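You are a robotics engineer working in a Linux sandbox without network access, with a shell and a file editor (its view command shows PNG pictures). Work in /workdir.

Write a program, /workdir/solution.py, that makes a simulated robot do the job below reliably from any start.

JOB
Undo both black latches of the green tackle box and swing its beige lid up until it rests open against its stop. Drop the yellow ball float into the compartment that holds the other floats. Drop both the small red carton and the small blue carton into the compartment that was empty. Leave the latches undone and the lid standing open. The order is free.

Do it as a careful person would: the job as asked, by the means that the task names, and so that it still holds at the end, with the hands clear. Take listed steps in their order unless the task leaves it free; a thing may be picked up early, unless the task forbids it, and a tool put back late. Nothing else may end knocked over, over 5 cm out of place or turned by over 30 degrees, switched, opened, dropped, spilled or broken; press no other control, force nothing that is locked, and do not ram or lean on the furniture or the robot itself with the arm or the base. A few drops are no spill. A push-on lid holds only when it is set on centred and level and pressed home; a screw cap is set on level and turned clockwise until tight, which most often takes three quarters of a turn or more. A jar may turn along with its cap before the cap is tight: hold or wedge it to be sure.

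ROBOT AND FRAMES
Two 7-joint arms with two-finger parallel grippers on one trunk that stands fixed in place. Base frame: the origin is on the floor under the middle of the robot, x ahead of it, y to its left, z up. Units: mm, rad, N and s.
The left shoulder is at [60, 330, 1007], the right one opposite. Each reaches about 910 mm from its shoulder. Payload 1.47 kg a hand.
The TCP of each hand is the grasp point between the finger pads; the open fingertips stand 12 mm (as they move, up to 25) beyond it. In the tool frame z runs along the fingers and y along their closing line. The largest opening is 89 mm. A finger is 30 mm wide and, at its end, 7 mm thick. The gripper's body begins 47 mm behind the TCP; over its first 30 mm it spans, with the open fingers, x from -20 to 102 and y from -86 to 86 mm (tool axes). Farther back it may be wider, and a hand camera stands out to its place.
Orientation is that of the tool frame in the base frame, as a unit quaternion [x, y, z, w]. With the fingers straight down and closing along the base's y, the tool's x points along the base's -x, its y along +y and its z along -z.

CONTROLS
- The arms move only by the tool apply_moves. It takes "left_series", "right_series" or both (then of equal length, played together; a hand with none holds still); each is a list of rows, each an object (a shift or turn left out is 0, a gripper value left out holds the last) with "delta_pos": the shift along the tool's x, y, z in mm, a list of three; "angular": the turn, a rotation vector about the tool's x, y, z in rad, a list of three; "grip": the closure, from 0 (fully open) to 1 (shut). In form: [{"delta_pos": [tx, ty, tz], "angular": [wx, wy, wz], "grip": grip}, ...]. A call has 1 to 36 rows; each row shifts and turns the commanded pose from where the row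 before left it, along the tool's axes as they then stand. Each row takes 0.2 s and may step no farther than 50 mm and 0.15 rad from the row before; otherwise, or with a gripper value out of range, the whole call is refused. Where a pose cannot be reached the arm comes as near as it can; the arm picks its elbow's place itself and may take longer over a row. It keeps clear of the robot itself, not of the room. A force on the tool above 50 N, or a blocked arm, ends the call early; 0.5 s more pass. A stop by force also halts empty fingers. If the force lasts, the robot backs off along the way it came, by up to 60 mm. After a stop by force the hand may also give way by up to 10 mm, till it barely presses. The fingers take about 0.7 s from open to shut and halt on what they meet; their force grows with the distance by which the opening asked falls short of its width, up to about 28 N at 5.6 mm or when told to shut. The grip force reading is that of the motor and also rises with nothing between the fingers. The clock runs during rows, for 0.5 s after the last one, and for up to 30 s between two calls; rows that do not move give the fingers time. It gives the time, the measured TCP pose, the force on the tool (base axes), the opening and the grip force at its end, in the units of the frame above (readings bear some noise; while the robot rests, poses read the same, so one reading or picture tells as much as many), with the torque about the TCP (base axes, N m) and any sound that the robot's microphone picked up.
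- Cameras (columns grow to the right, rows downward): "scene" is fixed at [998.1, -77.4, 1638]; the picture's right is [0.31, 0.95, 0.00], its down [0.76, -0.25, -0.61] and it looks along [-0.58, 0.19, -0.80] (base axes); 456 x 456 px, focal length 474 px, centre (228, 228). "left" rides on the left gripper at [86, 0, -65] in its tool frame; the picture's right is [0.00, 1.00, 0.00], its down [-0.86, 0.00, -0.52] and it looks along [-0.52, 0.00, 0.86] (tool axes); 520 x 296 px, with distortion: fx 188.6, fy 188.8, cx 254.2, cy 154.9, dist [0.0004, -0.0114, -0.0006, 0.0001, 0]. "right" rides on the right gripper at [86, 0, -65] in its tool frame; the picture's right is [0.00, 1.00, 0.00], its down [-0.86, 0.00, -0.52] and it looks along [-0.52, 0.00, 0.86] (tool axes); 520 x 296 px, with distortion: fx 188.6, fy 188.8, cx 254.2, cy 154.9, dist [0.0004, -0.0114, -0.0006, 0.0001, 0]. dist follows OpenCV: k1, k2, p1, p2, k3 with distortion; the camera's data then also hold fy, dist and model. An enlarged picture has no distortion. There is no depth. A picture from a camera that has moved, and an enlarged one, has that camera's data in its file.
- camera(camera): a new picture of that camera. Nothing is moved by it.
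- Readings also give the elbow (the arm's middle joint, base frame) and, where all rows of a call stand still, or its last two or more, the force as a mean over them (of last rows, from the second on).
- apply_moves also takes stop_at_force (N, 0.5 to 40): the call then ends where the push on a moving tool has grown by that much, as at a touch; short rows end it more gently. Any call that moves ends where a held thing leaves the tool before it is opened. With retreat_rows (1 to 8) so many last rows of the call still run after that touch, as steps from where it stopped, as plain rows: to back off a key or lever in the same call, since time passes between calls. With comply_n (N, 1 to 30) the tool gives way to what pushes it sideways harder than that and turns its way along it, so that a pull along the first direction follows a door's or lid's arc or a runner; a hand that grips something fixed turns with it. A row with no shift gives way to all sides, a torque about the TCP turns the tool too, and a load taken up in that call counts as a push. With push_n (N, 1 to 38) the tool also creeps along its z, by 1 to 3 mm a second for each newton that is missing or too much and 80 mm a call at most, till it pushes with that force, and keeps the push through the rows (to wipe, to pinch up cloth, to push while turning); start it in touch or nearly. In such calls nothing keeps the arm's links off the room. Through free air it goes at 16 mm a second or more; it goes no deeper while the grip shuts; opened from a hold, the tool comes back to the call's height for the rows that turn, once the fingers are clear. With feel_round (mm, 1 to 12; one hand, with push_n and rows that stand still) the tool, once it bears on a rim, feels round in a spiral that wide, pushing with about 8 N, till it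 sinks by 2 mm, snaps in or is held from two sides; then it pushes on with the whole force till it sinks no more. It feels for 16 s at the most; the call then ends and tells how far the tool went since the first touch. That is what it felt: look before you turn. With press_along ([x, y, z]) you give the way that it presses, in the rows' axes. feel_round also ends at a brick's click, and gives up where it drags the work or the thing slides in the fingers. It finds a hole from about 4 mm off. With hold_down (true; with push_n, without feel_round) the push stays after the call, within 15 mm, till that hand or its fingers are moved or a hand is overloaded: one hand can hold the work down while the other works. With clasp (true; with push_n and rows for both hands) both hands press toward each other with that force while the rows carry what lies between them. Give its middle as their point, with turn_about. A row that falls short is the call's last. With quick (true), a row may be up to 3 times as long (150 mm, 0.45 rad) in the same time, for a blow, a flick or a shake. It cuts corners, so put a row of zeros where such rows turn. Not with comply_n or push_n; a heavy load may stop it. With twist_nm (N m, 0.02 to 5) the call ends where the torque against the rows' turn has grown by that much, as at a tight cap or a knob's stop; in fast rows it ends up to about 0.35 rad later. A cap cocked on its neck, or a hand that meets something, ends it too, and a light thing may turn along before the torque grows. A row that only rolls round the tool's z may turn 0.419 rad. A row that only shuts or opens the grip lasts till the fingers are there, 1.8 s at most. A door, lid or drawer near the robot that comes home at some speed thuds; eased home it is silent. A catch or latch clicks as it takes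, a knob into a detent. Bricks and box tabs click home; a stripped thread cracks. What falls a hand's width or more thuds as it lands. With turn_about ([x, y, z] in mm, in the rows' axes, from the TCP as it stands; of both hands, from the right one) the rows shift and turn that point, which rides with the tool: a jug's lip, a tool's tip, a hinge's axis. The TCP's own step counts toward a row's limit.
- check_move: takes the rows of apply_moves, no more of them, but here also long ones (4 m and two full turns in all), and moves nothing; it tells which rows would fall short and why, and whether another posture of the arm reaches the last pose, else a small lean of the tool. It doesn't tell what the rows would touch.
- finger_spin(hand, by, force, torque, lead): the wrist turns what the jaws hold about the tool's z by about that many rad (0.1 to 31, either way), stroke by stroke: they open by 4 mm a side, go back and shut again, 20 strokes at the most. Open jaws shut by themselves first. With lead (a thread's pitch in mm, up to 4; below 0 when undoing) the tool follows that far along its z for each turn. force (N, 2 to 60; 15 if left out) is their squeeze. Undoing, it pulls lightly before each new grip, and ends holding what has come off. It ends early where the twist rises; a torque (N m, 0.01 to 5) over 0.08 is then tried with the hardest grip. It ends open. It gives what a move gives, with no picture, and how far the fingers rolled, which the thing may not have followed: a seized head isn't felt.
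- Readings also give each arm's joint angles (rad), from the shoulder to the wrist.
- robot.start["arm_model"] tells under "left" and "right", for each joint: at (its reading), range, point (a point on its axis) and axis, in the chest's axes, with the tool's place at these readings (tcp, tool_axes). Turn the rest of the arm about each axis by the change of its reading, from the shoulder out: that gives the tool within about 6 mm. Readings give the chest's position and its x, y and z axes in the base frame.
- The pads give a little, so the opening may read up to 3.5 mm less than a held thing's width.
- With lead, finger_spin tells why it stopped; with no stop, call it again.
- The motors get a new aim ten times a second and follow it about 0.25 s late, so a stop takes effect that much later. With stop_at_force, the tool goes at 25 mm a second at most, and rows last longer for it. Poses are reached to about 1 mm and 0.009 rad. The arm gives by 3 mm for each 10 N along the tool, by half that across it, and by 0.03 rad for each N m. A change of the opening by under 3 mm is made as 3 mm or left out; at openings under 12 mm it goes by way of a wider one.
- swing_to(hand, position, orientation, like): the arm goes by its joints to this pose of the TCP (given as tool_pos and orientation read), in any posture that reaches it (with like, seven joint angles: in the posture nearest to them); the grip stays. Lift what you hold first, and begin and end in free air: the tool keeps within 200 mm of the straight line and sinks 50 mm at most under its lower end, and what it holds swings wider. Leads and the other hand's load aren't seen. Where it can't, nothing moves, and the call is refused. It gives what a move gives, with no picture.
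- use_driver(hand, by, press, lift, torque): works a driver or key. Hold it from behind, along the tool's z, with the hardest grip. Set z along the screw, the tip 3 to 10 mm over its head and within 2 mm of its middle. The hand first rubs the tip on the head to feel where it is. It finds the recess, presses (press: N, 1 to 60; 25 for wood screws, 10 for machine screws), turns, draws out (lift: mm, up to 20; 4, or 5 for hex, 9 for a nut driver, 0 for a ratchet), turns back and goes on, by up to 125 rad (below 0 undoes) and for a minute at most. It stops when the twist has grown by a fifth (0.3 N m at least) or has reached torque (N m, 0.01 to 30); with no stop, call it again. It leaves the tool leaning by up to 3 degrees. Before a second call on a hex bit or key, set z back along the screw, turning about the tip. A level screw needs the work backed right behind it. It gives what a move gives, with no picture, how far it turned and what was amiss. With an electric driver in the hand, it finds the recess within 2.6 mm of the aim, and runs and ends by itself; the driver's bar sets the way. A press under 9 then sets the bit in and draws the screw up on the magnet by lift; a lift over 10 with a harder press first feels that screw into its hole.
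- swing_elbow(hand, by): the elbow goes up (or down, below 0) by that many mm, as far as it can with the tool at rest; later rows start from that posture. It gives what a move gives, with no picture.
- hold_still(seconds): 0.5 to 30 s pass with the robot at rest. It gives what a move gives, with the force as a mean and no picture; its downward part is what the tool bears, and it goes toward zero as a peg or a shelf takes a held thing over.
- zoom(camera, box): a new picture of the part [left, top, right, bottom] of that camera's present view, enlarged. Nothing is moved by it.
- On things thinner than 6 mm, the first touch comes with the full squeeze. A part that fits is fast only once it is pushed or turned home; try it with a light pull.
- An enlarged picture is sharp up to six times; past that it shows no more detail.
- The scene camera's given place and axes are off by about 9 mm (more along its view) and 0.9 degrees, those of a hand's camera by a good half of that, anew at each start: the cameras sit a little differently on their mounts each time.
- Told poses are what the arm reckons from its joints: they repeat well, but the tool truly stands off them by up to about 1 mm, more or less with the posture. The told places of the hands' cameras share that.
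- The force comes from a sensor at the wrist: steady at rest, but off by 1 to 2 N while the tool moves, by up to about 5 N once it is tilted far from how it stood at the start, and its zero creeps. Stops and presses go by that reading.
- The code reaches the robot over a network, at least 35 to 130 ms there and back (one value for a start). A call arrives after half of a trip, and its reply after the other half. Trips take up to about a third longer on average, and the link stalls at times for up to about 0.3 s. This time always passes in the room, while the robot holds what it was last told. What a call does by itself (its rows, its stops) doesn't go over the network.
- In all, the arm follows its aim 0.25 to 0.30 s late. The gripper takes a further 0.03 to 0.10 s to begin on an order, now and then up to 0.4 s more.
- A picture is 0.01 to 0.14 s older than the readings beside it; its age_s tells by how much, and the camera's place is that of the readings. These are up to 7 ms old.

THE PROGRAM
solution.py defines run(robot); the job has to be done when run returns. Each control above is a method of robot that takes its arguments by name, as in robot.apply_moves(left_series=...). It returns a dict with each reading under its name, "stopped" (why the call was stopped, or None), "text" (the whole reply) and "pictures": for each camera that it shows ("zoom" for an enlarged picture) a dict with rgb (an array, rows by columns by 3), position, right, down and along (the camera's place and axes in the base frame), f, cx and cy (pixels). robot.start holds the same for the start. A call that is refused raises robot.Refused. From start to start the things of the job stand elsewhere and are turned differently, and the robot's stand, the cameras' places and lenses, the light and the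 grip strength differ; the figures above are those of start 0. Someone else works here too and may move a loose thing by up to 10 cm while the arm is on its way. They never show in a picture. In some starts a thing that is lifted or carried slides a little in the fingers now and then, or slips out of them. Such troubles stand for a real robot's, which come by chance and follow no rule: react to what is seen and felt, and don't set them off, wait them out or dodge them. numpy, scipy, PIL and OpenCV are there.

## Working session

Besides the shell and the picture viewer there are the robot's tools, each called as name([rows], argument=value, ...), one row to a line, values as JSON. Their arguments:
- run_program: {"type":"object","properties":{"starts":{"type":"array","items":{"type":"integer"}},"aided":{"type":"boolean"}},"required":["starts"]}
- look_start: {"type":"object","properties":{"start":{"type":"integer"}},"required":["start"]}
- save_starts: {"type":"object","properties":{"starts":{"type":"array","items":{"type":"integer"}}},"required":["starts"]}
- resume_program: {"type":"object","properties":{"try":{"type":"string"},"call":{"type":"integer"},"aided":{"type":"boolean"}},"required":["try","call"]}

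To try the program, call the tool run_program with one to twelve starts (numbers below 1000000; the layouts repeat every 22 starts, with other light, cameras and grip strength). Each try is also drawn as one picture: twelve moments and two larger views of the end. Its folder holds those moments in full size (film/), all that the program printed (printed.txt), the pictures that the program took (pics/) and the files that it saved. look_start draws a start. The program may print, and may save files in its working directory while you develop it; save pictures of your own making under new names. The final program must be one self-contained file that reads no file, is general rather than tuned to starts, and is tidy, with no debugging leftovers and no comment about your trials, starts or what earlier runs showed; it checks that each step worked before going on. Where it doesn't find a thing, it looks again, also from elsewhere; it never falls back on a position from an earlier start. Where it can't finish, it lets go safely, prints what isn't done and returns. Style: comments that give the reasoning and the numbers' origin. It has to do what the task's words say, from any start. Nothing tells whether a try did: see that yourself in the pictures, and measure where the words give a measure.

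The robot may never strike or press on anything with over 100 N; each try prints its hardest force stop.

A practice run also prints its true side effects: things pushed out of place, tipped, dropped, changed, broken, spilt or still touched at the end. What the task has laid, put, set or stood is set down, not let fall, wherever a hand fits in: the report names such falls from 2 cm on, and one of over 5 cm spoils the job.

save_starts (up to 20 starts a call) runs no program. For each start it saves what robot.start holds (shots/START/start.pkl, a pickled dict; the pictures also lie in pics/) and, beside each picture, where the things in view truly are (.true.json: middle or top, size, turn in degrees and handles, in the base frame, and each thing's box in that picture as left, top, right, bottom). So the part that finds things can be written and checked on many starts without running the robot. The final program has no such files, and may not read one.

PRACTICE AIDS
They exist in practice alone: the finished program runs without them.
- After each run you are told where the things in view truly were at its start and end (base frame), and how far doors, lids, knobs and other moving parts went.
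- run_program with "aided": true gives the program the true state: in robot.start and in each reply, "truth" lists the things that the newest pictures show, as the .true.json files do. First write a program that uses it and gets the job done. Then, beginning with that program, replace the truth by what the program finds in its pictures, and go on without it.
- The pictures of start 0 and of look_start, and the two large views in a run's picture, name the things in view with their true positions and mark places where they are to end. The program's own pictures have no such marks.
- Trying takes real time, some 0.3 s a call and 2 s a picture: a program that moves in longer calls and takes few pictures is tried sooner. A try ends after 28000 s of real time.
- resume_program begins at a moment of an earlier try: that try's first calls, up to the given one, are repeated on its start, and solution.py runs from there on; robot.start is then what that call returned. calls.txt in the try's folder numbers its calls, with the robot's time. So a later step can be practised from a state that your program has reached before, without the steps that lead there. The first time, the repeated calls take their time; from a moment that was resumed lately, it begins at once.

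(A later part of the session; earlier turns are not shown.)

run_program(starts=[3000,3001,3002,3003,3004,3005,3006,3007,3008,3009,3010], aided=false)

```text
start 3000: the program ran to its end; ended at 301 s after 211 calls; force stops 0; side effects: none; picture: runs/043_start3000/film.png
truly, at the start (base frame, mm): left tackle box latch middle [561.0, 145.0, 823.0], turned to -0.0 degrees (shut 0.0, open 80.0); right tackle box latch middle [561.0, -45.0, 823.0], turned to -0.0 degrees (shut 0.0, open 80.0); tackle box lid middle [649.0, 50.0, 827.0], turned to -0.0 degrees (shut 0.0, open 104.0); fishing float middle [657.0, -166.0, 778.0], turned -91.0 degrees; carton of swivels middle [615.0, -438.0, 770.0], turned -110.0 degrees; carton of snaps middle [627.0, 344.0, 770.0], turned 40.0 degrees
truly, at the end (base frame, mm): left tackle box latch middle [553.0, 139.0, 807.0], turned to 80.0 degrees (shut 0.0, open 80.0); right tackle box latch middle [556.0, -51.0, 807.0], turned to 80.0 degrees (shut 0.0, open 80.0); tackle box lid middle [776.0, 47.0, 906.0], turned to 104.0 degrees (shut 0.0, open 104.0); fishing float middle [666.0, 18.0, 782.0], turned -89.0 degrees; tackle box float compartment top [663.0, 45.0, 764.0], turned -89.0 degrees; carton of swivels middle [701.0, -61.0, 774.0], turned -88.0 degrees; tackle box flasher compartment top [664.0, -57.0, 764.0], turned -89.0 degrees; carton of snaps middle [642.0, -67.0, 774.0], turned 91.0 degrees; small lead sinker middle [599.0, 154.0, 770.0], turned -92.0 degrees; small lead sinker middle [628.0, 146.0, 770.0], turned -98.0 degrees
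truly, parts that move: left tackle box latch turns from 0 (shut) to 80 (open) degrees: -0 at the start, -0 to 80 on the way, 80 at the end; right tackle box latch turns from 0 (shut) to 80 (open) degrees: -0 at the start, -0 to 80 on the way, 80 at the end; tackle box lid turns from 0 (shut) to 104 (open) degrees: -0 at the start, -0 to 104 on the way, 104 at the end
all done

start 3001: the program ran to its end; ended at 310 s after 218 calls; force stops 0; side effects: none; picture: runs/043_start3001/film.png
truly, at the start (base frame, mm): left tackle box latch middle [511.0, 95.0, 823.0], turned to -0.0 degrees (shut 0.0, open 80.0); right tackle box latch middle [511.0, -95.0, 823.0], turned to -0.0 degrees (shut 0.0, open 80.0); tackle box lid middle [599.0, 0.0, 827.0], turned to -0.0 degrees (shut 0.0, open 104.0); fishing float middle [479.0, -222.0, 778.0], turned 28.0 degrees; carton of swivels middle [653.0, -244.0, 770.0], turned 53.0 degrees; carton of snaps middle [634.0, 295.0, 770.0], turned -123.0 degrees
truly, at the end (base frame, mm): left tackle box latch middle [505.0, 89.0, 807.0], turned to 80.0 degrees (shut 0.0, open 80.0); right tackle box latch middle [512.0, -100.0, 807.0], turned to 80.0 degrees (shut 0.0, open 80.0); tackle box lid middle [730.0, 3.0, 906.0], turned to 104.0 degrees (shut 0.0, open 104.0); fishing float middle [622.0, -32.0, 782.0], turned 20.0 degrees; tackle box float compartment top [617.0, -2.0, 764.0], turned -88.0 degrees; carton of swivels middle [655.0, -112.0, 774.0], turned 2.0 degrees; tackle box flasher compartment top [621.0, -104.0, 764.0], turned -88.0 degrees; carton of snaps middle [586.0, -92.0, 774.0], turned -88.0 degrees; small lead sinker middle [551.0, 105.0, 770.0], turned -90.0 degrees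; small lead sinker middle [580.0, 98.0, 770.0], turned -97.0 degrees
truly, parts that move: left tackle box latch turns from 0 (shut) to 80 (open) degrees: -0 at the start, -0 to 80 on the way, 80 at the end; right tackle box latch turns from 0 (shut) to 80 (open) degrees: -0 at the start, -0 to 80 on the way, 80 at the end; tackle box lid turns from 0 (shut) to 104 (open) degrees: -0 at the start, -0 to 104 on the way, 104 at the end
all done

start 3002: the program ran to its end; ended at 310 s after 211 calls; force stops 0; side effects: none; picture: runs/043_start3002/film.png
truly, at the start (base frame, mm): left tackle box latch middle [511.0, 95.0, 823.0], turned to -0.0 degrees (shut 0.0, open 80.0); right tackle box latch middle [511.0, -95.0, 823.0], turned to -0.0 degrees (shut 0.0, open 80.0); tackle box lid middle [599.0, 0.0, 827.0], turned to -0.0 degrees (shut 0.0, open 104.0); fishing float middle [557.0, -430.0, 778.0], turned 146.0 degrees; carton of swivels middle [467.0, -120.0, 770.0], turned -140.0 degrees; carton of snaps middle [536.0, 270.0, 770.0], turned 129.0 degrees
truly, at the end (base frame, mm): left tackle box latch middle [502.0, 88.0, 807.0], turned to 80.0 degrees (shut 0.0, open 80.0); right tackle box latch middle [506.0, -102.0, 807.0], turned to 80.0 degrees (shut 0.0, open 80.0); tackle box lid middle [725.0, -3.0, 906.0], turned to 104.0 degrees (shut 0.0, open 104.0); fishing float middle [612.0, -35.0, 782.0], turned 148.0 degrees; tackle box float compartment top [613.0, -6.0, 764.0], turned -89.0 degrees; carton of swivels middle [653.0, -111.0, 774.0], turned -119.0 degrees; tackle box flasher compartment top [614.0, -108.0, 764.0], turned -89.0 degrees; carton of snaps middle [596.0, -97.0, 774.0], turned 106.0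 degrees; small lead sinker middle [548.0, 103.0, 770.0], turned -91.0 degrees; small lead sinker middle [578.0, 95.0, 770.0], turned -98.0 degrees
truly, parts that move: left tackle box latch turns from 0 (shut) to 80 (open) degrees: -0 at the start, -0 to 80 on the way, 80 at the end; right tackle box latch turns from 0 (shut) to 80 (open) degrees: -0 at the start, -0 to 80 on the way, 80 at the end; tackle box lid turns from 0 (shut) to 104 (open) degrees: -0 at the start, -0 to 104 on the way, 104 at the end
all done

start 3003: the program ran to its end; ended at 309 s after 208 calls; force stops 0; side effects: none; picture: runs/043_start3003/film.png
truly, at the start (base frame, mm): left tackle box latch middle [561.0, 145.0, 823.0], turned to -0.0 degrees (shut 0.0, open 80.0); right tackle box latch middle [561.0, -45.0, 823.0], turned to -0.0 degrees (shut 0.0, open 80.0); tackle box lid middle [649.0, 50.0, 827.0], turned to -0.0 degrees (shut 0.0, open 104.0); fishing float middle [583.0, -272.0, 778.0], turned -93.0 degrees; carton of swivels middle [502.0, -399.0, 770.0], turned -68.0 degrees; carton of snaps middle [501.0, 132.0, 770.0], turned 129.0 degrees
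truly, at the end (base frame, mm): left tackle box latch middle [549.0, 138.0, 807.0], turned to 80.0 degrees (shut 0.0, open 80.0); right tackle box latch middle [558.0, -52.0, 807.0], turned to 80.0 degrees (shut 0.0, open 80.0); tackle box lid middle [774.0, 54.0, 906.0], turned to 104.0 degrees (shut 0.0, open 104.0); fishing float middle [670.0, 18.0, 782.0], turned -90.0 degrees; tackle box float compartment top [662.0, 48.0, 764.0], turned -87.0 degrees; carton of swivels middle [706.0, -60.0, 774.0], turned -88.0 degrees; tackle box flasher compartment top [667.0, -54.0, 764.0], turned -87.0 degrees; carton of snaps middle [641.0, -77.0, 774.0], turned -177.0 degrees; small lead sinker middle [594.0, 154.0, 770.0], turned -89.0 degrees; small lead sinker middle [624.0, 147.0, 770.0], turned -96.0 degrees
truly, parts that move: left tackle box latch turns from 0 (shut) to 80 (open) degrees: -0 at the start, -0 to 80 on the way, 80 at the end; right tackle box latch turns from 0 (shut) to 80 (open) degrees: -0 at the start, -0 to 80 on the way, 80 at the end; tackle box lid turns from 0 (shut) to 104 (open) degrees: -0 at the start, -0 to 104 on the way, 104 at the end
all done

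start 3004: the program ran to its end; ended at 329 s after 225 calls; force stops 0; side effects: none; picture: runs/043_start3004/film.png
truly, at the start (base frame, mm): left tackle box latch middle [561.0, 145.0, 823.0], turned to -0.0 degrees (shut 0.0, open 80.0); right tackle box latch middle [561.0, -45.0, 823.0], turned to -0.0 degrees (shut 0.0, open 80.0); tackle box lid middle [649.0, 50.0, 827.0], turned to -0.0 degrees (shut 0.0, open 104.0); fishing float middle [519.0, -392.0, 778.0], turned 78.0 degrees; carton of swivels middle [541.0, -285.0, 770.0], turned -94.0 degrees; carton of snaps middle [694.0, 272.0, 770.0], turned -129.0 degrees
truly, at the end (base frame, mm): left tackle box latch middle [549.0, 142.0, 807.0], turned to 80.0 degrees (shut 0.0, open 80.0); right tackle box latch middle [553.0, -48.0, 807.0], turned to 80.0 degrees (shut 0.0, open 80.0); tackle box lid middle [772.0, 52.0, 906.0], turned to 104.0 degrees (shut 0.0, open 104.0); fishing float middle [661.0, 19.0, 782.0], turned 82.0 degrees; tackle box float compartment top [659.0, 48.0, 764.0], turned -89.0 degrees; carton of swivels middle [699.0, -62.0, 774.0], turned -88.0 degrees; tackle box flasher compartment top [661.0, -54.0, 764.0], turned -89.0 degrees; carton of snaps middle [638.0, -65.0, 774.0], turned -87.0 degrees; small lead sinker middle [595.0, 157.0, 770.0], turned -91.0 degrees; small lead sinker middle [625.0, 149.0, 770.0], turned -98.0 degrees
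truly, parts that move: left tackle box latch turns from 0 (shut) to 80 (open) degrees: -0 at the start, -0 to 80 on the way, 80 at the end; right tackle box latch turns from 0 (shut) to 80 (open) degrees: -0 at the start, -0 to 80 on the way, 80 at the end; tackle box lid turns from 0 (shut) to 104 (open) degrees: -0 at the start, -0 to 104 on the way, 104 at the end
trying the blue carton again, since it no longer lies where it was seen
all done

start 3005: the program ran to its end; ended at 311 s after 213 calls; force stops 0; side effects: none; picture: runs/043_start3005/film.png
truly, at the start (base frame, mm): left tackle box latch middle [561.0, 145.0, 823.0], turned to -0.0 degrees (shut 0.0, open 80.0); right tackle box latch middle [561.0, -45.0, 823.0], turned to -0.0 degrees (shut 0.0, open 80.0); tackle box lid middle [649.0, 50.0, 827.0], turned to -0.0 degrees (shut 0.0, open 104.0); fishing float middle [521.0, -52.0, 778.0], turned -91.0 degrees; carton of swivels middle [601.0, -440.0, 770.0], turned -136.0 degrees; carton of snaps middle [638.0, 326.0, 770.0], turned -24.0 degrees
truly, at the end (base frame, mm): left tackle box latch middle [547.0, 143.0, 807.0], turned to 80.0 degrees (shut 0.0, open 80.0); right tackle box latch middle [552.0, -46.0, 807.0], turned to 80.0 degrees (shut 0.0, open 80.0); tackle box lid middle [771.0, 54.0, 906.0], turned to 104.0 degrees (shut 0.0, open 104.0); fishing float middle [636.0, 82.0, 782.0], turned 29.0 degrees; tackle box float compartment top [658.0, 50.0, 764.0], turned -89.0 degrees; carton of swivels middle [700.0, -64.0, 774.0], turned -89.0 degrees; tackle box flasher compartment top [661.0, -52.0, 764.0], turned -89.0 degrees; carton of snaps middle [638.0, -55.0, 774.0], turned -119.0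 degrees; small lead sinker middle [593.0, 159.0, 770.0], turned -91.0 degrees; small lead sinker middle [623.0, 151.0, 770.0], turned -98.0 degrees
truly, parts that move: left tackle box latch turns from 0 (shut) to 80 (open) degrees: -0 at the start, -0 to 80 on the way, 80 at the end; right tackle box latch turns from 0 (shut) to 80 (open) degrees: -0 at the start, -0 to 80 on the way, 80 at the end; tackle box lid turns from 0 (shut) to 104 (open) degrees: -0 at the start, -0 to 104 on the way, 104 at the end
all done

start 3006: the program ran to its end; ended at 310 s after 211 calls; force stops 0; side effects: none; picture: runs/043_start3006/film.png
truly, at the start (base frame, mm): left tackle box latch middle [561.0, 195.0, 823.0], turned to -0.0 degrees (shut 0.0, open 80.0); right tackle box latch middle [561.0, 5.0, 823.0], turned to -0.0 degrees (shut 0.0, open 80.0); tackle box lid middle [649.0, 100.0, 827.0], turned to -0.0 degrees (shut 0.0, open 104.0); fishing float middle [504.0, -366.0, 778.0], turned -131.0 degrees; carton of swivels middle [681.0, -264.0, 770.0], turned 175.0 degrees; carton of snaps middle [698.0, 399.0, 770.0], turned -124.0 degrees
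truly, at the end (base frame, mm): left tackle box latch middle [553.0, 187.0, 807.0], turned to 80.0 degrees (shut 0.0, open 80.0); right tackle box latch middle [558.0, -3.0, 807.0], turned to 80.0 degrees (shut 0.0, open 80.0); tackle box lid middle [777.0, 97.0, 906.0], turned to 104.0 degrees (shut 0.0, open 104.0); fishing float middle [674.0, 65.0, 782.0], turned -129.0 degrees; tackle box float compartment top [664.0, 93.0, 764.0], turned -89.0 degrees; carton of swivels middle [705.0, -14.0, 774.0], turned 92.0 degrees; tackle box flasher compartment top [666.0, -9.0, 764.0], turned -89.0 degrees; carton of snaps middle [642.0, 4.0, 774.0], turned -89.0 degrees; small lead sinker middle [599.0, 202.0, 770.0], turned -91.0 degrees; small lead sinker middle [629.0, 194.0, 770.0], turned -98.0 degrees; medium lead sinker middle [660.0, 203.0, 772.0], turned -79.0 degrees
truly, parts that move: left tackle box latch turns from 0 (shut) to 80 (open) degrees: -0 at the start, -0 to 80 on the way, 80 at the end; right tackle box latch turns from 0 (shut) to 80 (open) degrees: -0 at the start, -0 to 80 on the way, 80 at the end; tackle box lid turns from 0 (shut) to 104 (open) degrees: -0 at the start, -0 to 104 on the way, 104 at the end
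all done

start 3007: the program ran to its end; ended at 320 s after 218 calls; force stops 0; side effects: none; picture: runs/043_start3007/film.png
truly, at the start (base frame, mm): left tackle box latch middle [561.0, 145.0, 823.0], turned to -0.0 degrees (shut 0.0, open 80.0); right tackle box latch middle [561.0, -45.0, 823.0], turned to -0.0 degrees (shut 0.0, open 80.0); tackle box lid middle [649.0, 50.0, 827.0], turned to -0.0 degrees (shut 0.0, open 104.0); fishing float middle [545.0, -140.0, 778.0], turned -141.0 degrees; carton of swivels middle [512.0, -394.0, 770.0], turned 164.0 degrees; carton of snaps middle [549.0, 334.0, 770.0], turned 80.0 degrees
truly, at the end (base frame, mm): left tackle box latch middle [550.0, 142.0, 807.0], turned to 80.0 degrees (shut 0.0, open 80.0); right tackle box latch middle [557.0, -47.0, 807.0], turned to 80.0 degrees (shut 0.0, open 80.0); tackle box lid middle [775.0, 56.0, 906.0], turned to 104.0 degrees (shut 0.0, open 104.0); fishing float middle [667.0, 22.0, 782.0], turned -139.0 degrees; tackle box float compartment top [662.0, 50.0, 764.0], turned -88.0 degrees; carton of swivels middle [704.0, -59.0, 774.0], turned 91.0 degrees; tackle box flasher compartment top [666.0, -51.0, 764.0], turned -88.0 degrees; carton of snaps middle [639.0, -58.0, 774.0], turned 123.0 degrees; small lead sinker middle [596.0, 158.0, 770.0], turned -90.0 degrees; small lead sinker middle [626.0, 151.0, 770.0], turned -97.0 degrees
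truly, parts that move: left tackle box latch turns from 0 (shut) to 80 (open) degrees: -0 at the start, -0 to 80 on the way, 80 at the end; right tackle box latch turns from 0 (shut) to 80 (open) degrees: -0 at the start, -0 to 80 on the way, 80 at the end; tackle box lid turns from 0 (shut) to 104 (open) degrees: -0 at the start, -0 to 104 on the way, 104 at the end
all done

start 3008: the program ran to its end; ended at 345 s after 229 calls; force stops 0; side effects: none; picture: runs/043_start3008/film.png
truly, at the start (base frame, mm): left tackle box latch middle [561.0, 95.0, 823.0], turned to -0.0 degrees (shut 0.0, open 80.0); right tackle box latch middle [561.0, -95.0, 823.0], turned to -0.0 degrees (shut 0.0, open 80.0); tackle box lid middle [649.0, 0.0, 827.0], turned to -0.0 degrees (shut 0.0, open 104.0); fishing float middle [673.0, -476.0, 778.0], turned 114.0 degrees; carton of swivels middle [561.0, -439.0, 770.0], turned 49.0 degrees; carton of snaps middle [660.0, 213.0, 770.0], turned -128.0 degrees
truly, at the end (base frame, mm): left tackle box latch middle [551.0, 93.0, 807.0], turned to 80.0 degrees (shut 0.0, open 80.0); right tackle box latch middle [553.0, -97.0, 807.0], turned to 80.0 degrees (shut 0.0, open 80.0); tackle box lid middle [773.0, 0.0, 906.0], turned to 104.0 degrees (shut 0.0, open 104.0); fishing float middle [658.0, -29.0, 782.0], turned 121.0 degrees; tackle box float compartment top [660.0, -2.0, 764.0], turned -89.0 degrees; carton of swivels middle [704.0, -115.0, 774.0], turned 90.0 degrees; tackle box flasher compartment top [661.0, -104.0, 764.0], turned -89.0 degrees; carton of snaps middle [628.0, -90.0, 774.0], turned -90.0 degrees; small lead sinker middle [597.0, 108.0, 770.0], turned -92.0 degrees
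truly, parts that move: left tackle box latch turns from 0 (shut) to 80 (open) degrees: -0 at the start, -0 to 80 on the way, 80 at the end; right tackle box latch turns from 0 (shut) to 80 (open) degrees: -0 at the start, -0 to 80 on the way, 80 at the end; tackle box lid turns from 0 (shut) to 104 (open) degrees: -0 at the start, -0 to 104 on the way, 104 at the end
trying the yellow float again, since it no longer lies where it was seen
all done

start 3009: the program ran to its end; ended at 303 s after 214 calls; force stops 0; side effects: none; picture: runs/043_start3009/film.png
truly, at the start (base frame, mm): left tackle box latch middle [561.0, 195.0, 823.0], turned to -0.0 degrees (shut 0.0, open 80.0); right tackle box latch middle [561.0, 5.0, 823.0], turned to -0.0 degrees (shut 0.0, open 80.0); tackle box lid middle [649.0, 100.0, 827.0], turned to -0.0 degrees (shut 0.0, open 104.0); fishing float middle [546.0, -150.0, 778.0], turned -3.0 degrees; carton of swivels middle [557.0, -438.0, 770.0], turned 99.0 degrees; carton of snaps middle [718.0, 297.0, 770.0], turned 14.0 degrees
truly, at the end (base frame, mm): left tackle box latch middle [555.0, 194.0, 807.0], turned to 80.0 degrees (shut 0.0, open 80.0); right tackle box latch middle [556.0, 4.0, 807.0], turned to 80.0 degrees (shut 0.0, open 80.0); tackle box lid middle [777.0, 101.0, 906.0], turned to 104.0 degrees (shut 0.0, open 104.0); fishing float middle [676.0, 70.0, 782.0], turned -23.0 degrees; tackle box float compartment top [664.0, 99.0, 764.0], turned -89.0 degrees; carton of swivels middle [715.0, -17.0, 774.0], turned 121.0 degrees; tackle box flasher compartment top [665.0, -3.0, 764.0], turned -89.0 degrees; carton of snaps middle [646.0, -8.0, 774.0], turned -29.0 degrees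; small lead sinker middle [600.0, 209.0, 770.0], turned -92.0 degrees; small lead sinker middle [630.0, 200.0, 770.0], turned -99.0 degrees; medium lead sinker middle [662.0, 208.0, 772.0], turned -80.0 degrees
truly, parts that move: left tackle box latch turns from 0 (shut) to 80 (open) degrees: -0 at the start, -0 to 80 on the way, 80 at the end; right tackle box latch turns from 0 (shut) to 80 (open) degrees: -0 at the start, -0 to 80 on the way, 80 at the end; tackle box lid turns from 0 (shut) to 104 (open) degrees: -0 at the start, -0 to 104 on the way, 104 at the end
all done

start 3010: the program ran to its end; ended at 293 s after 202 calls; force stops 0; side effects: none; picture: runs/043_start3010/film.png
truly, at the start (base frame, mm): left tackle box latch middle [561.0, 95.0, 823.0], turned to -0.0 degrees (shut 0.0, open 80.0); right tackle box latch middle [561.0, -95.0, 823.0], turned to -0.0 degrees (shut 0.0, open 80.0); tackle box lid middle [649.0, 0.0, 827.0], turned to -0.0 degrees (shut 0.0, open 104.0); fishing float middle [552.0, -299.0, 778.0], turned 35.0 degrees; carton of swivels middle [539.0, -431.0, 770.0], turned 105.0 degrees; carton of snaps middle [718.0, 275.0, 770.0], turned 87.0 degrees
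truly, at the end (base frame, mm): left tackle box latch middle [553.0, 88.0, 807.0], turned to 80.0 degrees (shut 0.0, open 80.0); right tackle box latch middle [558.0, -102.0, 807.0], turned to 80.0 degrees (shut 0.0, open 80.0); tackle box lid middle [776.0, -1.0, 906.0], turned to 104.0 degrees (shut 0.0, open 104.0); fishing float middle [711.0, 25.0, 782.0], turned 32.0 degrees; tackle box float compartment top [664.0, -5.0, 764.0], turned -88.0 degrees; carton of swivels middle [709.0, -108.0, 774.0], turned 92.0 degrees; tackle box flasher compartment top [667.0, -107.0, 764.0], turned -88.0 degrees; carton of snaps middle [647.0, -106.0, 774.0], turned 89.0 degrees
truly, parts that move: left tackle box latch turns from 0 (shut) to 80 (open) degrees: -0 at the start, -0 to 80 on the way, 80 at the end; right tackle box latch turns from 0 (shut) to 80 (open) degrees: -0 at the start, -0 to 80 on the way, 80 at the end; tackle box lid turns from 0 (shut) to 104 (open) degrees: -0 at the start, -0 to 104 on the way, 104 at the end
all done
```

run_program(starts=[3011,3012,3013,3014,3015,3016,3017,3018,3019,3020,3021], aided=false)

```text
start 3011: the program ran to its end; ended at 310 s after 211 calls; force stops 0; side effects: none; picture: runs/044_start3011/film.png
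truly, at the start (base frame, mm): left tackle box latch middle [561.0, 195.0, 823.0], turned to -0.0 degrees (shut 0.0, open 80.0); right tackle box latch middle [561.0, 5.0, 823.0], turned to -0.0 degrees (shut 0.0, open 80.0); tackle box lid middle [649.0, 100.0, 827.0], turned to -0.0 degrees (shut 0.0, open 104.0); fishing float middle [552.0, -109.0, 778.0], turned -103.0 degrees; carton of swivels middle [691.0, -358.0, 770.0], turned 33.0 degrees; carton of snaps middle [691.0, 380.0, 770.0], turned 103.0 degrees
truly, at the end (base frame, mm): left tackle box latch middle [553.0, 194.0, 807.0], turned to 80.0 degrees (shut 0.0, open 80.0); right tackle box latch middle [552.0, 4.0, 807.0], turned to 80.0 degrees (shut 0.0, open 80.0); tackle box lid middle [773.0, 98.0, 906.0], turned to 104.0 degrees (shut 0.0, open 104.0); fishing float middle [665.0, 71.0, 782.0], turned -99.0 degrees; tackle box float compartment top [661.0, 97.0, 764.0], turned -90.0 degrees; carton of swivels middle [697.0, -11.0, 774.0], turned 90.0 degrees; tackle box flasher compartment top [660.0, -5.0, 764.0], turned -90.0 degrees; carton of snaps middle [634.0, 2.0, 774.0], turned 60.0 degrees; small lead sinker middle [599.0, 208.0, 770.0], turned -93.0 degrees; small lead sinker middle [628.0, 199.0, 770.0], turned -99.0 degrees; medium lead sinker middle [660.0, 206.0, 772.0], turned -80.0 degrees
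truly, parts that move: left tackle box latch turns from 0 (shut) to 80 (open) degrees: -0 at the start, -0 to 80 on the way, 80 at the end; right tackle box latch turns from 0 (shut) to 80 (open) degrees: -0 at the start, -0 to 80 on the way, 80 at the end; tackle box lid turns from 0 (shut) to 104 (open) degrees: -0 at the start, -0 to 104 on the way, 104 at the end
all done

start 3012: the program ran to its end; ended at 297 s after 205 calls; force stops 0; side effects: none; picture: runs/044_start3012/film.png
truly, at the start (base frame, mm): left tackle box latch middle [561.0, 95.0, 823.0], turned to -0.0 degrees (shut 0.0, open 80.0); right tackle box latch middle [561.0, -95.0, 823.0], turned to -0.0 degrees (shut 0.0, open 80.0); tackle box lid middle [649.0, 0.0, 827.0], turned to -0.0 degrees (shut 0.0, open 104.0); fishing float middle [512.0, -324.0, 778.0], turned 111.0 degrees; carton of swivels middle [571.0, -354.0, 770.0], turned 1.0 degrees; carton of snaps middle [619.0, 222.0, 770.0], turned 66.0 degrees
truly, at the end (base frame, mm): left tackle box latch middle [553.0, 89.0, 807.0], turned to 80.0 degrees (shut 0.0, open 80.0); right tackle box latch middle [558.0, -101.0, 807.0], turned to 80.0 degrees (shut 0.0, open 80.0); tackle box lid middle [777.0, 0.0, 906.0], turned to 104.0 degrees (shut 0.0, open 104.0); fishing float middle [664.0, -34.0, 782.0], turned 84.0 degrees; tackle box float compartment top [664.0, -4.0, 764.0], turned -88.0 degrees; carton of swivels middle [704.0, -113.0, 774.0], turned 91.0 degrees; tackle box flasher compartment top [667.0, -106.0, 764.0], turned -88.0 degrees; carton of snaps middle [643.0, -115.0, 774.0], turned 92.0 degrees
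truly, parts that move: left tackle box latch turns from 0 (shut) to 80 (open) degrees: -0 at the start, -0 to 80 on the way, 80 at the end; right tackle box latch turns from 0 (shut) to 80 (open) degrees: -0 at the start, -0 to 80 on the way, 80 at the end; tackle box lid turns from 0 (shut) to 104 (open) degrees: -0 at the start, -0 to 104 on the way, 104 at the end
all done

start 3013: the program ran to its end; ended at 327 s after 212 calls; force stops 0; side effects: none; picture: runs/044_start3013/film.png
truly, at the start (base frame, mm): left tackle box latch middle [561.0, 145.0, 823.0], turned to -0.0 degrees (shut 0.0, open 80.0); right tackle box latch middle [561.0, -45.0, 823.0], turned to -0.0 degrees (shut 0.0, open 80.0); tackle box lid middle [649.0, 50.0, 827.0], turned to -0.0 degrees (shut 0.0, open 104.0); fishing float middle [569.0, -290.0, 778.0], turned 144.0 degrees; carton of swivels middle [596.0, -356.0, 770.0], turned 135.0 degrees; carton of snaps middle [506.0, 124.0, 770.0], turned -93.0 degrees
truly, at the end (base frame, mm): left tackle box latch middle [550.0, 139.0, 807.0], turned to 80.0 degrees (shut 0.0, open 80.0); right tackle box latch middle [556.0, -51.0, 807.0], turned to 80.0 degrees (shut 0.0, open 80.0); tackle box lid middle [774.0, 52.0, 906.0], turned to 104.0 degrees (shut 0.0, open 104.0); fishing float middle [664.0, 19.0, 782.0], turned 144.0 degrees; tackle box float compartment top [661.0, 47.0, 764.0], turned -88.0 degrees; carton of swivels middle [706.0, -62.0, 774.0], turned 91.0 degrees; tackle box flasher compartment top [665.0, -55.0, 764.0], turned -88.0 degrees; carton of snaps middle [641.0, -38.0, 774.0], turned -177.0 degrees; small lead sinker middle [595.0, 155.0, 770.0], turned -90.0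 degrees; small lead sinker middle [625.0, 148.0, 770.0], turned -97.0 degrees
truly, parts that move: left tackle box latch turns from 0 (shut) to 80 (open) degrees: -0 at the start, -0 to 80 on the way, 80 at the end; right tackle box latch turns from 0 (shut) to 80 (open) degrees: -0 at the start, -0 to 80 on the way, 80 at the end; tackle box lid turns from 0 (shut) to 104 (open) degrees: -0 at the start, -0 to 104 on the way, 104 at the end
all done

start 3014: the program ran to its end; ended at 310 s after 211 calls; force stops 0; side effects: none; picture: runs/044_start3014/film.png
truly, at the start (base frame, mm): left tackle box latch middle [561.0, 145.0, 823.0], turned to -0.0 degrees (shut 0.0, open 80.0); right tackle box latch middle [561.0, -45.0, 823.0], turned to -0.0 degrees (shut 0.0, open 80.0); tackle box lid middle [649.0, 50.0, 827.0], turned to -0.0 degrees (shut 0.0, open 104.0); fishing float middle [656.0, -147.0, 778.0], turned -161.0 degrees; carton of swivels middle [539.0, -206.0, 770.0], turned -145.0 degrees; carton of snaps middle [652.0, 330.0, 770.0], turned 127.0 degrees
truly, at the end (base frame, mm): left tackle box latch middle [551.0, 138.0, 807.0], turned to 80.0 degrees (shut 0.0, open 80.0); right tackle box latch middle [560.0, -52.0, 807.0], turned to 80.0 degrees (shut 0.0, open 80.0); tackle box lid middle [776.0, 53.0, 906.0], turned to 104.0 degrees (shut 0.0, open 104.0); fishing float middle [665.0, 14.0, 782.0], turned -158.0 degrees; tackle box float compartment top [664.0, 47.0, 764.0], turned -87.0 degrees; carton of swivels middle [706.0, -66.0, 774.0], turned -86.0 degrees; tackle box flasher compartment top [668.0, -55.0, 764.0], turned -87.0 degrees; carton of snaps middle [643.0, -49.0, 774.0],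 turned 122.0 degrees; small lead sinker middle [597.0, 154.0, 770.0], turned -90.0 degrees; small lead sinker middle [626.0, 147.0, 770.0], turned -97.0 degrees
truly, parts that move: left tackle box latch turns from 0 (shut) to 80 (open) degrees: -0 at the start, -0 to 80 on the way, 80 at the end; right tackle box latch turns from 0 (shut) to 80 (open) degrees: -0 at the start, -0 to 80 on the way, 80 at the end; tackle box lid turns from 0 (shut) to 104 (open) degrees: -0 at the start, -0 to 104 on the way, 104 at the end
all done

start 3015: the program ran to its end; ended at 327 s after 211 calls; force stops 0; side effects: none; picture: runs/044_start3015/film.png
truly, at the start (base frame, mm): left tackle box latch middle [561.0, 145.0, 823.0], turned to -0.0 degrees (shut 0.0, open 80.0); right tackle box latch middle [561.0, -45.0, 823.0], turned to -0.0 degrees (shut 0.0, open 80.0); tackle box lid middle [649.0, 50.0, 827.0], turned to -0.0 degrees (shut 0.0, open 104.0); fishing float middle [637.0, -254.0, 778.0], turned 63.0 degrees; carton of swivels middle [515.0, -472.0, 770.0], turned 158.0 degrees; carton of snaps middle [651.0, 314.0, 770.0], turned 162.0 degrees
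truly, at the end (base frame, mm): left tackle box latch middle [551.0, 144.0, 807.0], turned to 80.0 degrees (shut 0.0, open 80.0); right tackle box latch middle [552.0, -46.0, 807.0], turned to 80.0 degrees (shut 0.0, open 80.0); tackle box lid middle [772.0, 51.0, 906.0], turned to 104.0 degrees (shut 0.0, open 104.0); fishing float middle [663.0, 20.0, 782.0], turned 59.0 degrees; tackle box float compartment top [660.0, 49.0, 764.0], turned -90.0 degrees; carton of swivels middle [698.0, -62.0, 774.0], turned 89.0 degrees; tackle box flasher compartment top [661.0, -53.0, 764.0], turned -90.0 degrees; carton of snaps middle [636.0, -44.0, 774.0], turned 106.0 degrees; small lead sinker middle [596.0, 159.0, 770.0], turned -92.0 degrees; small lead sinker middle [626.0, 151.0, 770.0], turned -99.0 degrees
truly, parts that move: left tackle box latch turns from 0 (shut) to 80 (open) degrees: -0 at the start, -0 to 80 on the way, 80 at the end; right tackle box latch turns from 0 (shut) to 80 (open) degrees: -0 at the start, -0 to 80 on the way, 80 at the end; tackle box lid turns from 0 (shut) to 104 (open) degrees: -0 at the start, -0 to 104 on the way, 104 at the end
all done

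start 3016: the program ran to its end; ended at 314 s after 214 calls; force stops 0; side effects: none; picture: runs/044_start3016/film.png
truly, at the start (base frame, mm): left tackle box latch middle [561.0, 145.0, 823.0], turned to -0.0 degrees (shut 0.0, open 80.0); right tackle box latch middle [561.0, -45.0, 823.0], turned to -0.0 degrees (shut 0.0, open 80.0); tackle box lid middle [649.0, 50.0, 827.0], turned to -0.0 degrees (shut 0.0, open 104.0); fishing float middle [704.0, -279.0, 778.0], turned -114.0 degrees; carton of swivels middle [501.0, -407.0, 770.0], turned 56.0 degrees; carton of snaps middle [639.0, 248.0, 770.0], turned 31.0 degrees
truly, at the end (base frame, mm): left tackle box latch middle [550.0, 140.0, 807.0], turned to 80.0 degrees (shut 0.0, open 80.0); right tackle box latch middle [551.0, -50.0, 807.0], turned to 80.0 degrees (shut 0.0, open 80.0); tackle box lid middle [772.0, 46.0, 906.0], turned to 104.0 degrees (shut 0.0, open 104.0); fishing float middle [659.0, 14.0, 782.0], turned -114.0 degrees; tackle box float compartment top [659.0, 45.0, 764.0], turned -90.0 degrees; carton of swivels middle [699.0, -70.0, 774.0], turned 90.0 degrees; tackle box flasher compartment top [660.0, -57.0, 764.0], turned -90.0 degrees; carton of snaps middle [630.0, -67.0, 774.0], turned -29.0 degrees; small lead sinker middle [596.0, 155.0, 770.0], turned -92.0 degrees; small lead sinker middle [626.0, 146.0, 770.0], turned -99.0 degrees
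truly, parts that move: left tackle box latch turns from 0 (shut) to 80 (open) degrees: -0 at the start, -0 to 80 on the way, 80 at the end; right tackle box latch turns from 0 (shut) to 80 (open) degrees: -0 at the start, -0 to 80 on the way, 80 at the end; tackle box lid turns from 0 (shut) to 104 (open) degrees: -0 at the start, -0 to 104 on the way, 104 at the end
all done

start 3017: the program ran to its end; ended at 324 s after 230 calls; force stops 0; side effects: none; picture: runs/044_start3017/film.png
truly, at the start (base frame, mm): left tackle box latch middle [561.0, 145.0, 823.0], turned to -0.0 degrees (shut 0.0, open 80.0); right tackle box latch middle [561.0, -45.0, 823.0], turned to -0.0 degrees (shut 0.0, open 80.0); tackle box lid middle [649.0, 50.0, 827.0], turned to -0.0 degrees (shut 0.0, open 104.0); fishing float middle [524.0, -117.0, 778.0], turned 65.0 degrees; carton of swivels middle [518.0, -210.0, 770.0], turned 115.0 degrees; carton of snaps middle [508.0, 211.0, 770.0], turned 146.0 degrees
truly, at the end (base frame, mm): left tackle box latch middle [551.0, 139.0, 807.0], turned to 80.0 degrees (shut 0.0, open 80.0); right tackle box latch middle [557.0, -51.0, 807.0], turned to 80.0 degrees (shut 0.0, open 80.0); tackle box lid middle [775.0, 51.0, 906.0], turned to 104.0 degrees (shut 0.0, open 104.0); fishing float middle [661.0, 14.0, 782.0], turned 93.0 degrees; tackle box float compartment top [663.0, 47.0, 764.0], turned -88.0 degrees; carton of swivels middle [703.0, -64.0, 774.0], turned 91.0 degrees; tackle box flasher compartment top [666.0, -55.0, 764.0], turned -88.0 degrees; carton of snaps middle [640.0, -68.0, 774.0], turned 90.0 degrees; small lead sinker middle [597.0, 155.0, 770.0], turned -90.0 degrees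; small lead sinker middle [626.0, 147.0, 770.0], turned -97.0 degrees
truly, parts that move: left tackle box latch turns from 0 (shut) to 80 (open) degrees: -0 at the start, -0 to 80 on the way, 80 at the end; right tackle box latch turns from 0 (shut) to 80 (open) degrees: -0 at the start, -0 to 80 on the way, 80 at the end; tackle box lid turns from 0 (shut) to 104 (open) degrees: -0 at the start, -0 to 104 on the way, 104 at the end
trying the blue carton again, since it no longer lies where it was seen
all done

start 3018: the program ran to its end; ended at 329 s after 231 calls; force stops 0; side effects: none; picture: runs/044_start3018/film.png
truly, at the start (base frame, mm): left tackle box latch middle [561.0, 195.0, 823.0], turned to -0.0 degrees (shut 0.0, open 80.0); right tackle box latch middle [561.0, 5.0, 823.0], turned to -0.0 degrees (shut 0.0, open 80.0); tackle box lid middle [649.0, 100.0, 827.0], turned to -0.0 degrees (shut 0.0, open 104.0); fishing float middle [548.0, -362.0, 778.0], turned -136.0 degrees; carton of swivels middle [579.0, -447.0, 770.0], turned 170.0 degrees; carton of snaps middle [609.0, 318.0, 770.0], turned -6.0 degrees
truly, at the end (base frame, mm): left tackle box latch middle [552.0, 193.0, 807.0], turned to 80.0 degrees (shut 0.0, open 80.0); right tackle box latch middle [555.0, 3.0, 807.0], turned to 80.0 degrees (shut 0.0, open 80.0); tackle box lid middle [775.0, 101.0, 906.0], turned to 104.0 degrees (shut 0.0, open 104.0); fishing float middle [654.0, 63.0, 782.0], turned -140.0 degrees; tackle box float compartment top [662.0, 99.0, 764.0], turned -89.0 degrees; carton of swivels middle [705.0, -11.0, 774.0], turned -89.0 degrees; tackle box flasher compartment top [664.0, -3.0, 764.0], turned -89.0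 degrees; carton of snaps middle [640.0, -21.0, 774.0], turned 1.0 degrees; small lead sinker middle [598.0, 208.0, 770.0], turned -91.0 degrees; small lead sinker middle [627.0, 200.0, 770.0], turned -98.0 degrees; medium lead sinker middle [659.0, 208.0, 772.0], turned -79.0 degrees
truly, parts that move: left tackle box latch turns from 0 (shut) to 80 (open) degrees: -0 at the start, -0 to 80 on the way, 80 at the end; right tackle box latch turns from 0 (shut) to 80 (open) degrees: -0 at the start, -0 to 80 on the way, 80 at the end; tackle box lid turns from 0 (shut) to 104 (open) degrees: -0 at the start, -0 to 104 on the way, 104 at the end
trying the yellow float again, since it no longer lies where it was seen
all done

start 3019: the program ran to its end; ended at 354 s after 249 calls; force stops 0; side effects: none; picture: runs/044_start3019/film.png
truly, at the start (base frame, mm): left tackle box latch middle [561.0, 195.0, 823.0], turned to -0.0 degrees (shut 0.0, open 80.0); right tackle box latch middle [561.0, 5.0, 823.0], turned to -0.0 degrees (shut 0.0, open 80.0); tackle box lid middle [649.0, 100.0, 827.0], turned to -0.0 degrees (shut 0.0, open 104.0); fishing float middle [519.0, -265.0, 778.0], turned -128.0 degrees; carton of swivels middle [683.0, -183.0, 770.0], turned -128.0 degrees; carton of snaps middle [682.0, 403.0, 770.0], turned 14.0 degrees
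truly, at the end (base frame, mm): left tackle box latch middle [550.0, 190.0, 807.0], turned to 80.0 degrees (shut 0.0, open 80.0); right tackle box latch middle [555.0, 0.0, 807.0], turned to 80.0 degrees (shut 0.0, open 80.0); tackle box lid middle [774.0, 101.0, 906.0], turned to 104.0 degrees (shut 0.0, open 104.0); fishing float middle [662.0, 69.0, 780.0], turned -168.0 degrees; tackle box float compartment top [661.0, 97.0, 764.0], turned -88.0 degrees; carton of swivels middle [705.0, -16.0, 774.0], turned -89.0 degrees; tackle box flasher compartment top [664.0, -5.0, 764.0], turned -88.0 degrees; carton of snaps middle [644.0, -17.0, 774.0], turned 91.0 degrees; small lead sinker middle [596.0, 205.0, 770.0], turned -91.0 degrees; small lead sinker middle [625.0, 197.0, 770.0], turned -98.0 degrees; medium lead sinker middle [657.0, 206.0, 772.0], turned -78.0 degrees
truly, parts that move: left tackle box latch turns from 0 (shut) to 80 (open) degrees: -0 at the start, -0 to 80 on the way, 80 at the end; right tackle box latch turns from 0 (shut) to 80 (open) degrees: -0 at the start, -0 to 80 on the way, 80 at the end; tackle box lid turns from 0 (shut) to 104 (open) degrees: -0 at the start, -0 to 104 on the way, 104 at the end
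trying the yellow float again, since it no longer lies where it was seen
trying the yellow float again, since it no longer lies where it was seen
all done

start 3020: the program ran to its end; ended at 308 s after 211 calls; force stops 0; side effects: none; picture: runs/044_start3020/film.png
truly, at the start (base frame, mm): left tackle box latch middle [561.0, 145.0, 823.0], turned to -0.0 degrees (shut 0.0, open 80.0); right tackle box latch middle [561.0, -45.0, 823.0], turned to -0.0 degrees (shut 0.0, open 80.0); tackle box lid middle [649.0, 50.0, 827.0], turned to -0.0 degrees (shut 0.0, open 104.0); fishing float middle [653.0, -150.0, 778.0], turned -31.0 degrees; carton of swivels middle [516.0, -303.0, 770.0], turned -146.0 degrees; carton of snaps middle [690.0, 333.0, 770.0], turned -112.0 degrees
truly, at the end (base frame, mm): left tackle box latch middle [550.0, 141.0, 807.0], turned to 80.0 degrees (shut 0.0, open 80.0); right tackle box latch middle [554.0, -49.0, 807.0], turned to 80.0 degrees (shut 0.0, open 80.0); tackle box lid middle [773.0, 50.0, 906.0], turned to 104.0 degrees (shut 0.0, open 104.0); fishing float middle [661.0, 18.0, 782.0], turned -30.0 degrees; tackle box float compartment top [660.0, 47.0, 764.0], turned -89.0 degrees; carton of swivels middle [699.0, -63.0, 774.0], turned -89.0 degrees; tackle box flasher compartment top [662.0, -55.0, 764.0], turned -89.0 degrees; carton of snaps middle [635.0, -67.0, 774.0], turned -88.0 degrees; small lead sinker middle [596.0, 156.0, 770.0], turned -91.0 degrees; small lead sinker middle [625.0, 148.0, 770.0], turned -98.0 degrees
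truly, parts that move: left tackle box latch turns from 0 (shut) to 80 (open) degrees: -0 at the start, -0 to 80 on the way, 80 at the end; right tackle box latch turns from 0 (shut) to 80 (open) degrees: -0 at the start, -0 to 80 on the way, 80 at the end; tackle box lid turns from 0 (shut) to 104 (open) degrees: -0 at the start, -0 to 104 on the way, 104 at the end
all done

start 3021: the program ran to its end; ended at 321 s after 211 calls; force stops 0; side effects: none; picture: runs/044_start3021/film.png
truly, at the start (base frame, mm): left tackle box latch middle [561.0, 145.0, 823.0], turned to -0.0 degrees (shut 0.0, open 80.0); right tackle box latch middle [561.0, -45.0, 823.0], turned to -0.0 degrees (shut 0.0, open 80.0); tackle box lid middle [649.0, 50.0, 827.0], turned to -0.0 degrees (shut 0.0, open 104.0); fishing float middle [711.0, -298.0, 778.0], turned 127.0 degrees; carton of swivels middle [505.0, -473.0, 770.0], turned -35.0 degrees; carton of snaps middle [718.0, 316.0, 770.0], turned 63.0 degrees
truly, at the end (base frame, mm): left tackle box latch middle [555.0, 140.0, 807.0], turned to 80.0 degrees (shut 0.0, open 80.0); right tackle box latch middle [562.0, -49.0, 807.0], turned to 80.0 degrees (shut 0.0, open 80.0); tackle box lid middle [780.0, 54.0, 906.0], turned to 104.0 degrees (shut 0.0, open 104.0); fishing float middle [669.0, 23.0, 782.0], turned 127.0 degrees; tackle box float compartment top [667.0, 49.0, 764.0], turned -88.0 degrees; carton of swivels middle [711.0, -57.0, 774.0], turned -87.0 degrees; tackle box flasher compartment top [671.0, -53.0, 764.0], turned -88.0 degrees; carton of snaps middle [648.0, -49.0, 774.0], turned 122.0 degrees; small lead sinker middle [600.0, 156.0, 770.0], turned -90.0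 degrees; small lead sinker middle [630.0, 149.0, 770.0], turned -97.0 degrees
truly, parts that move: left tackle box latch turns from 0 (shut) to 80 (open) degrees: -0 at the start, -0 to 80 on the way, 80 at the end; right tackle box latch turns from 0 (shut) to 80 (open) degrees: -0 at the start, -0 to 80 on the way, 80 at the end; tackle box lid turns from 0 (shut) to 104 (open) degrees: -0 at the start, -0 to 104 on the way, 104 at the end
all done
```

View /workdir/runs/044_start3019/film.png

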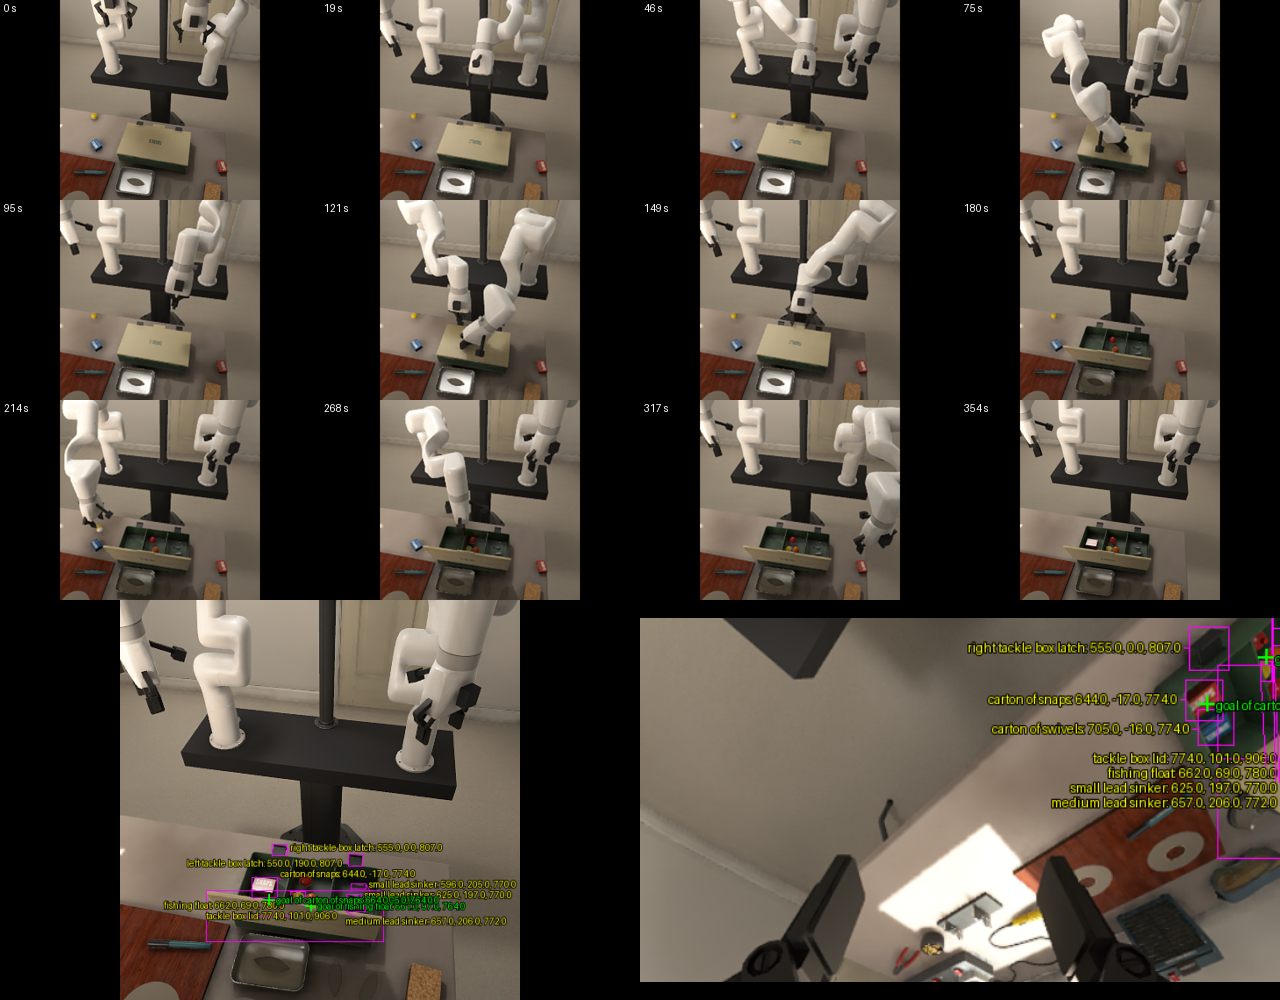

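```bash
cd /workdir && cat dev/mont.py; ls runs/044_start3019 runs/044_start3019/pics | head -120 | tr '\n' ' '; echo; grep -n "camera" runs/044_start3019/calls.txt | cut -c1-90 | sed -n 14,40p
```

```text
"""mont.py RUN first last [cols] -> m_x.png"""
from PIL import Image, ImageDraw
import json,glob,os,sys
d=f'/workdir/runs/{sys.argv[1]}/pics/'; a,b=int(sys.argv[2]),int(sys.argv[3]); c=int(sys.argv[4]) if len(sys.argv)>4 else 3
fs=sorted(glob.glob(d+'*.png')); print([os.path.basename(f)[:5] for f in fs])
sel=[f for f in fs if a<=int(os.path.basename(f)[:3])<=b and 'scene' not in f]
W=Image.new('RGB',(520*c,296*((len(sel)+c-1)//c)))
for i,f in enumerate(sel):
    im=Image.open(f).convert('RGB'); ImageDraw.Draw(im).text((5,5),os.path.basename(f),fill='yellow'); W.paste(im,(520*(i%c),296*(i//c)))
    print(os.path.basename(f), json.load(open(f[:-4]+'.json'))['position'])
W.save(sys.argv[5] if len(sys.argv)>5 else '/workdir/m_x.png')
runs/044_start3019: calls.txt film film.png pics printed.txt solution.py  runs/044_start3019/pics: 000_left.json 000_left.png 000_right.json 000_right.png 000_scene.json 000_scene.png 006_left.json 006_left.png 010_left.json 010_left.png 013_left.json 013_left.png 021_right.json 021_right.png 025_right.json 025_right.png 028_right.json 028_right.png 036_left.json 036_left.png 050_left.json 050_left.png 061_left.json 061_left.png 070_left.json 070_left.png 080_right.json 080_right.png 091_right.json 091_right.png 099_right.json 099_right.png 117_left.json 117_left.png 125_left.json 125_left.png 128_left.json 128_left.png 135_right.json 135_right.png 141_right.json 141_right.png 147_right.json 147_right.png 150_right.json 150_right.png 154_right.json 154_right.png 160_right.json 160_right.png 163_right.json 163_right.png 170_right.json 170_right.png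 174_right.json 174_right.png 177_right.json 177_right.png 183_right.json 183_right.png 186_right.json 186_right.png 192_right.json 192_right.png 196_right.json 196_right.png 203_right.json 203_right.png 207_right.json 207_right.png 210_right.json 210_right.png 213_right.json 213_right.png 219_right.json 219_right.png 222_right.json 222_right.png 228_right.json 228_right.png 232_right.json 232_right.png 239_right.json 239_right.png 246_left.json 246_left.png 251_left.json 251_left.png 254_left.json 254_left.png 260_left.json 260_left.png 264_left.json 264_left.png 271_left.json 271_left.png 274_left.json 274_left.png 277_left.json 277_left.png 
97:97 165.9 s camera
104:104 174.4 s camera
107:107 176.1 s camera
113:113 185.5 s camera
118:118 191.2 s camera
124:124 196.5 s camera
127:127 199.8 s camera
130:130 204.6 s camera
135:135 213.6 s camera
138:138 217.1 s camera
145:145 224.2 s camera
148:148 228.2 s camera
151:151 232.8 s camera
156:156 241.2 s camera
159:159 244.7 s camera
165:165 249.7 s camera
169:169 253.8 s camera
175:175 263.1 s camera
178:178 267.8 s camera
181:181 273.1 s camera
184:184 277.5 s camera
189:189 285.3 s camera
192:192 288.9 s camera
198:198 294.6 s camera
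202:202 300.3 s camera
208:208 310.1 s camera
214:214 317.2 s camera
```

```bash
cd /workdir && python3 dev/mont.py 044_start3019 135 203 3 /tmp/m3019.png | tail -15; sed -n 108,160p runs/044_start3019/calls.txt | cut -c1-120
```

```text
135_right.png [427.9, -252.7, 994.4]
141_right.png [516.3, -180.0, 912.8]
147_right.png [426.0, -251.7, 994.6]
150_right.png [573.4, -124.0, 1000.5]
154_right.png [567.5, -270.4, 1003.8]
160_right.png [613.8, -119.1, 913.7]
163_right.png [613.5, -119.4, 853.3]
170_right.png [501.0, -197.4, 995.0]
174_right.png [571.3, -125.3, 999.2]
177_right.png [567.6, -269.8, 1002.6]
183_right.png [615.1, -121.0, 911.5]
186_right.png [613.5, -122.4, 851.5]
192_right.png [686.1, -21.5, 935.1]
196_right.png [651.9, 152.9, 934.1]
203_right.png [548.7, 40.6, 985.3]
108 177.3 s check_move
109 179.7 s apply_moves
110 183.6 s swing_to
111 183.8 s check_move
112 185.4 s apply_moves
113 185.5 s camera
114 186.4 s check_move
115 188.3 s check_move
116 188.5 s check_move
117 191.1 s apply_moves
118 191.2 s camera
119 191.6 s check_move
120 193.6 s apply_moves
121 194.6 s swing_to
122 194.8 s check_move
123 196.4 s apply_moves
124 196.5 s camera
125 197.2 s check_move
126 199.7 s apply_moves
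127 199.8 s camera
128 201.4 s check_move
129 204.6 s apply_moves
130 204.6 s camera
131 207.4 s check_move
132 209.8 s check_move
133 210.0 s check_move
134 213.6 s apply_moves
135 213.6 s camera
136 214.6 s apply_moves
137 217.0 s apply_moves
138 217.1 s camera
139 218.3 s apply_moves
140 218.4 s check_move
141 220.6 s apply_moves
142 221.8 s swing_to
143 222.0 s check_move
144 224.2 s apply_moves
145 224.2 s camera
146 225.5 s check_move
147 228.2 s apply_moves
148 228.2 s camera
149 229.7 s check_move
150 232.8 s apply_moves
151 232.8 s camera
152 235.3 s check_move
153 237.2 s check_move
154 237.3 s check_move
155 241.1 s apply_moves
156 241.2 s camera
157 242.2 s apply_moves
158 244.6 s apply_moves
159 244.7 s camera
160 245.8 s apply_moves
```

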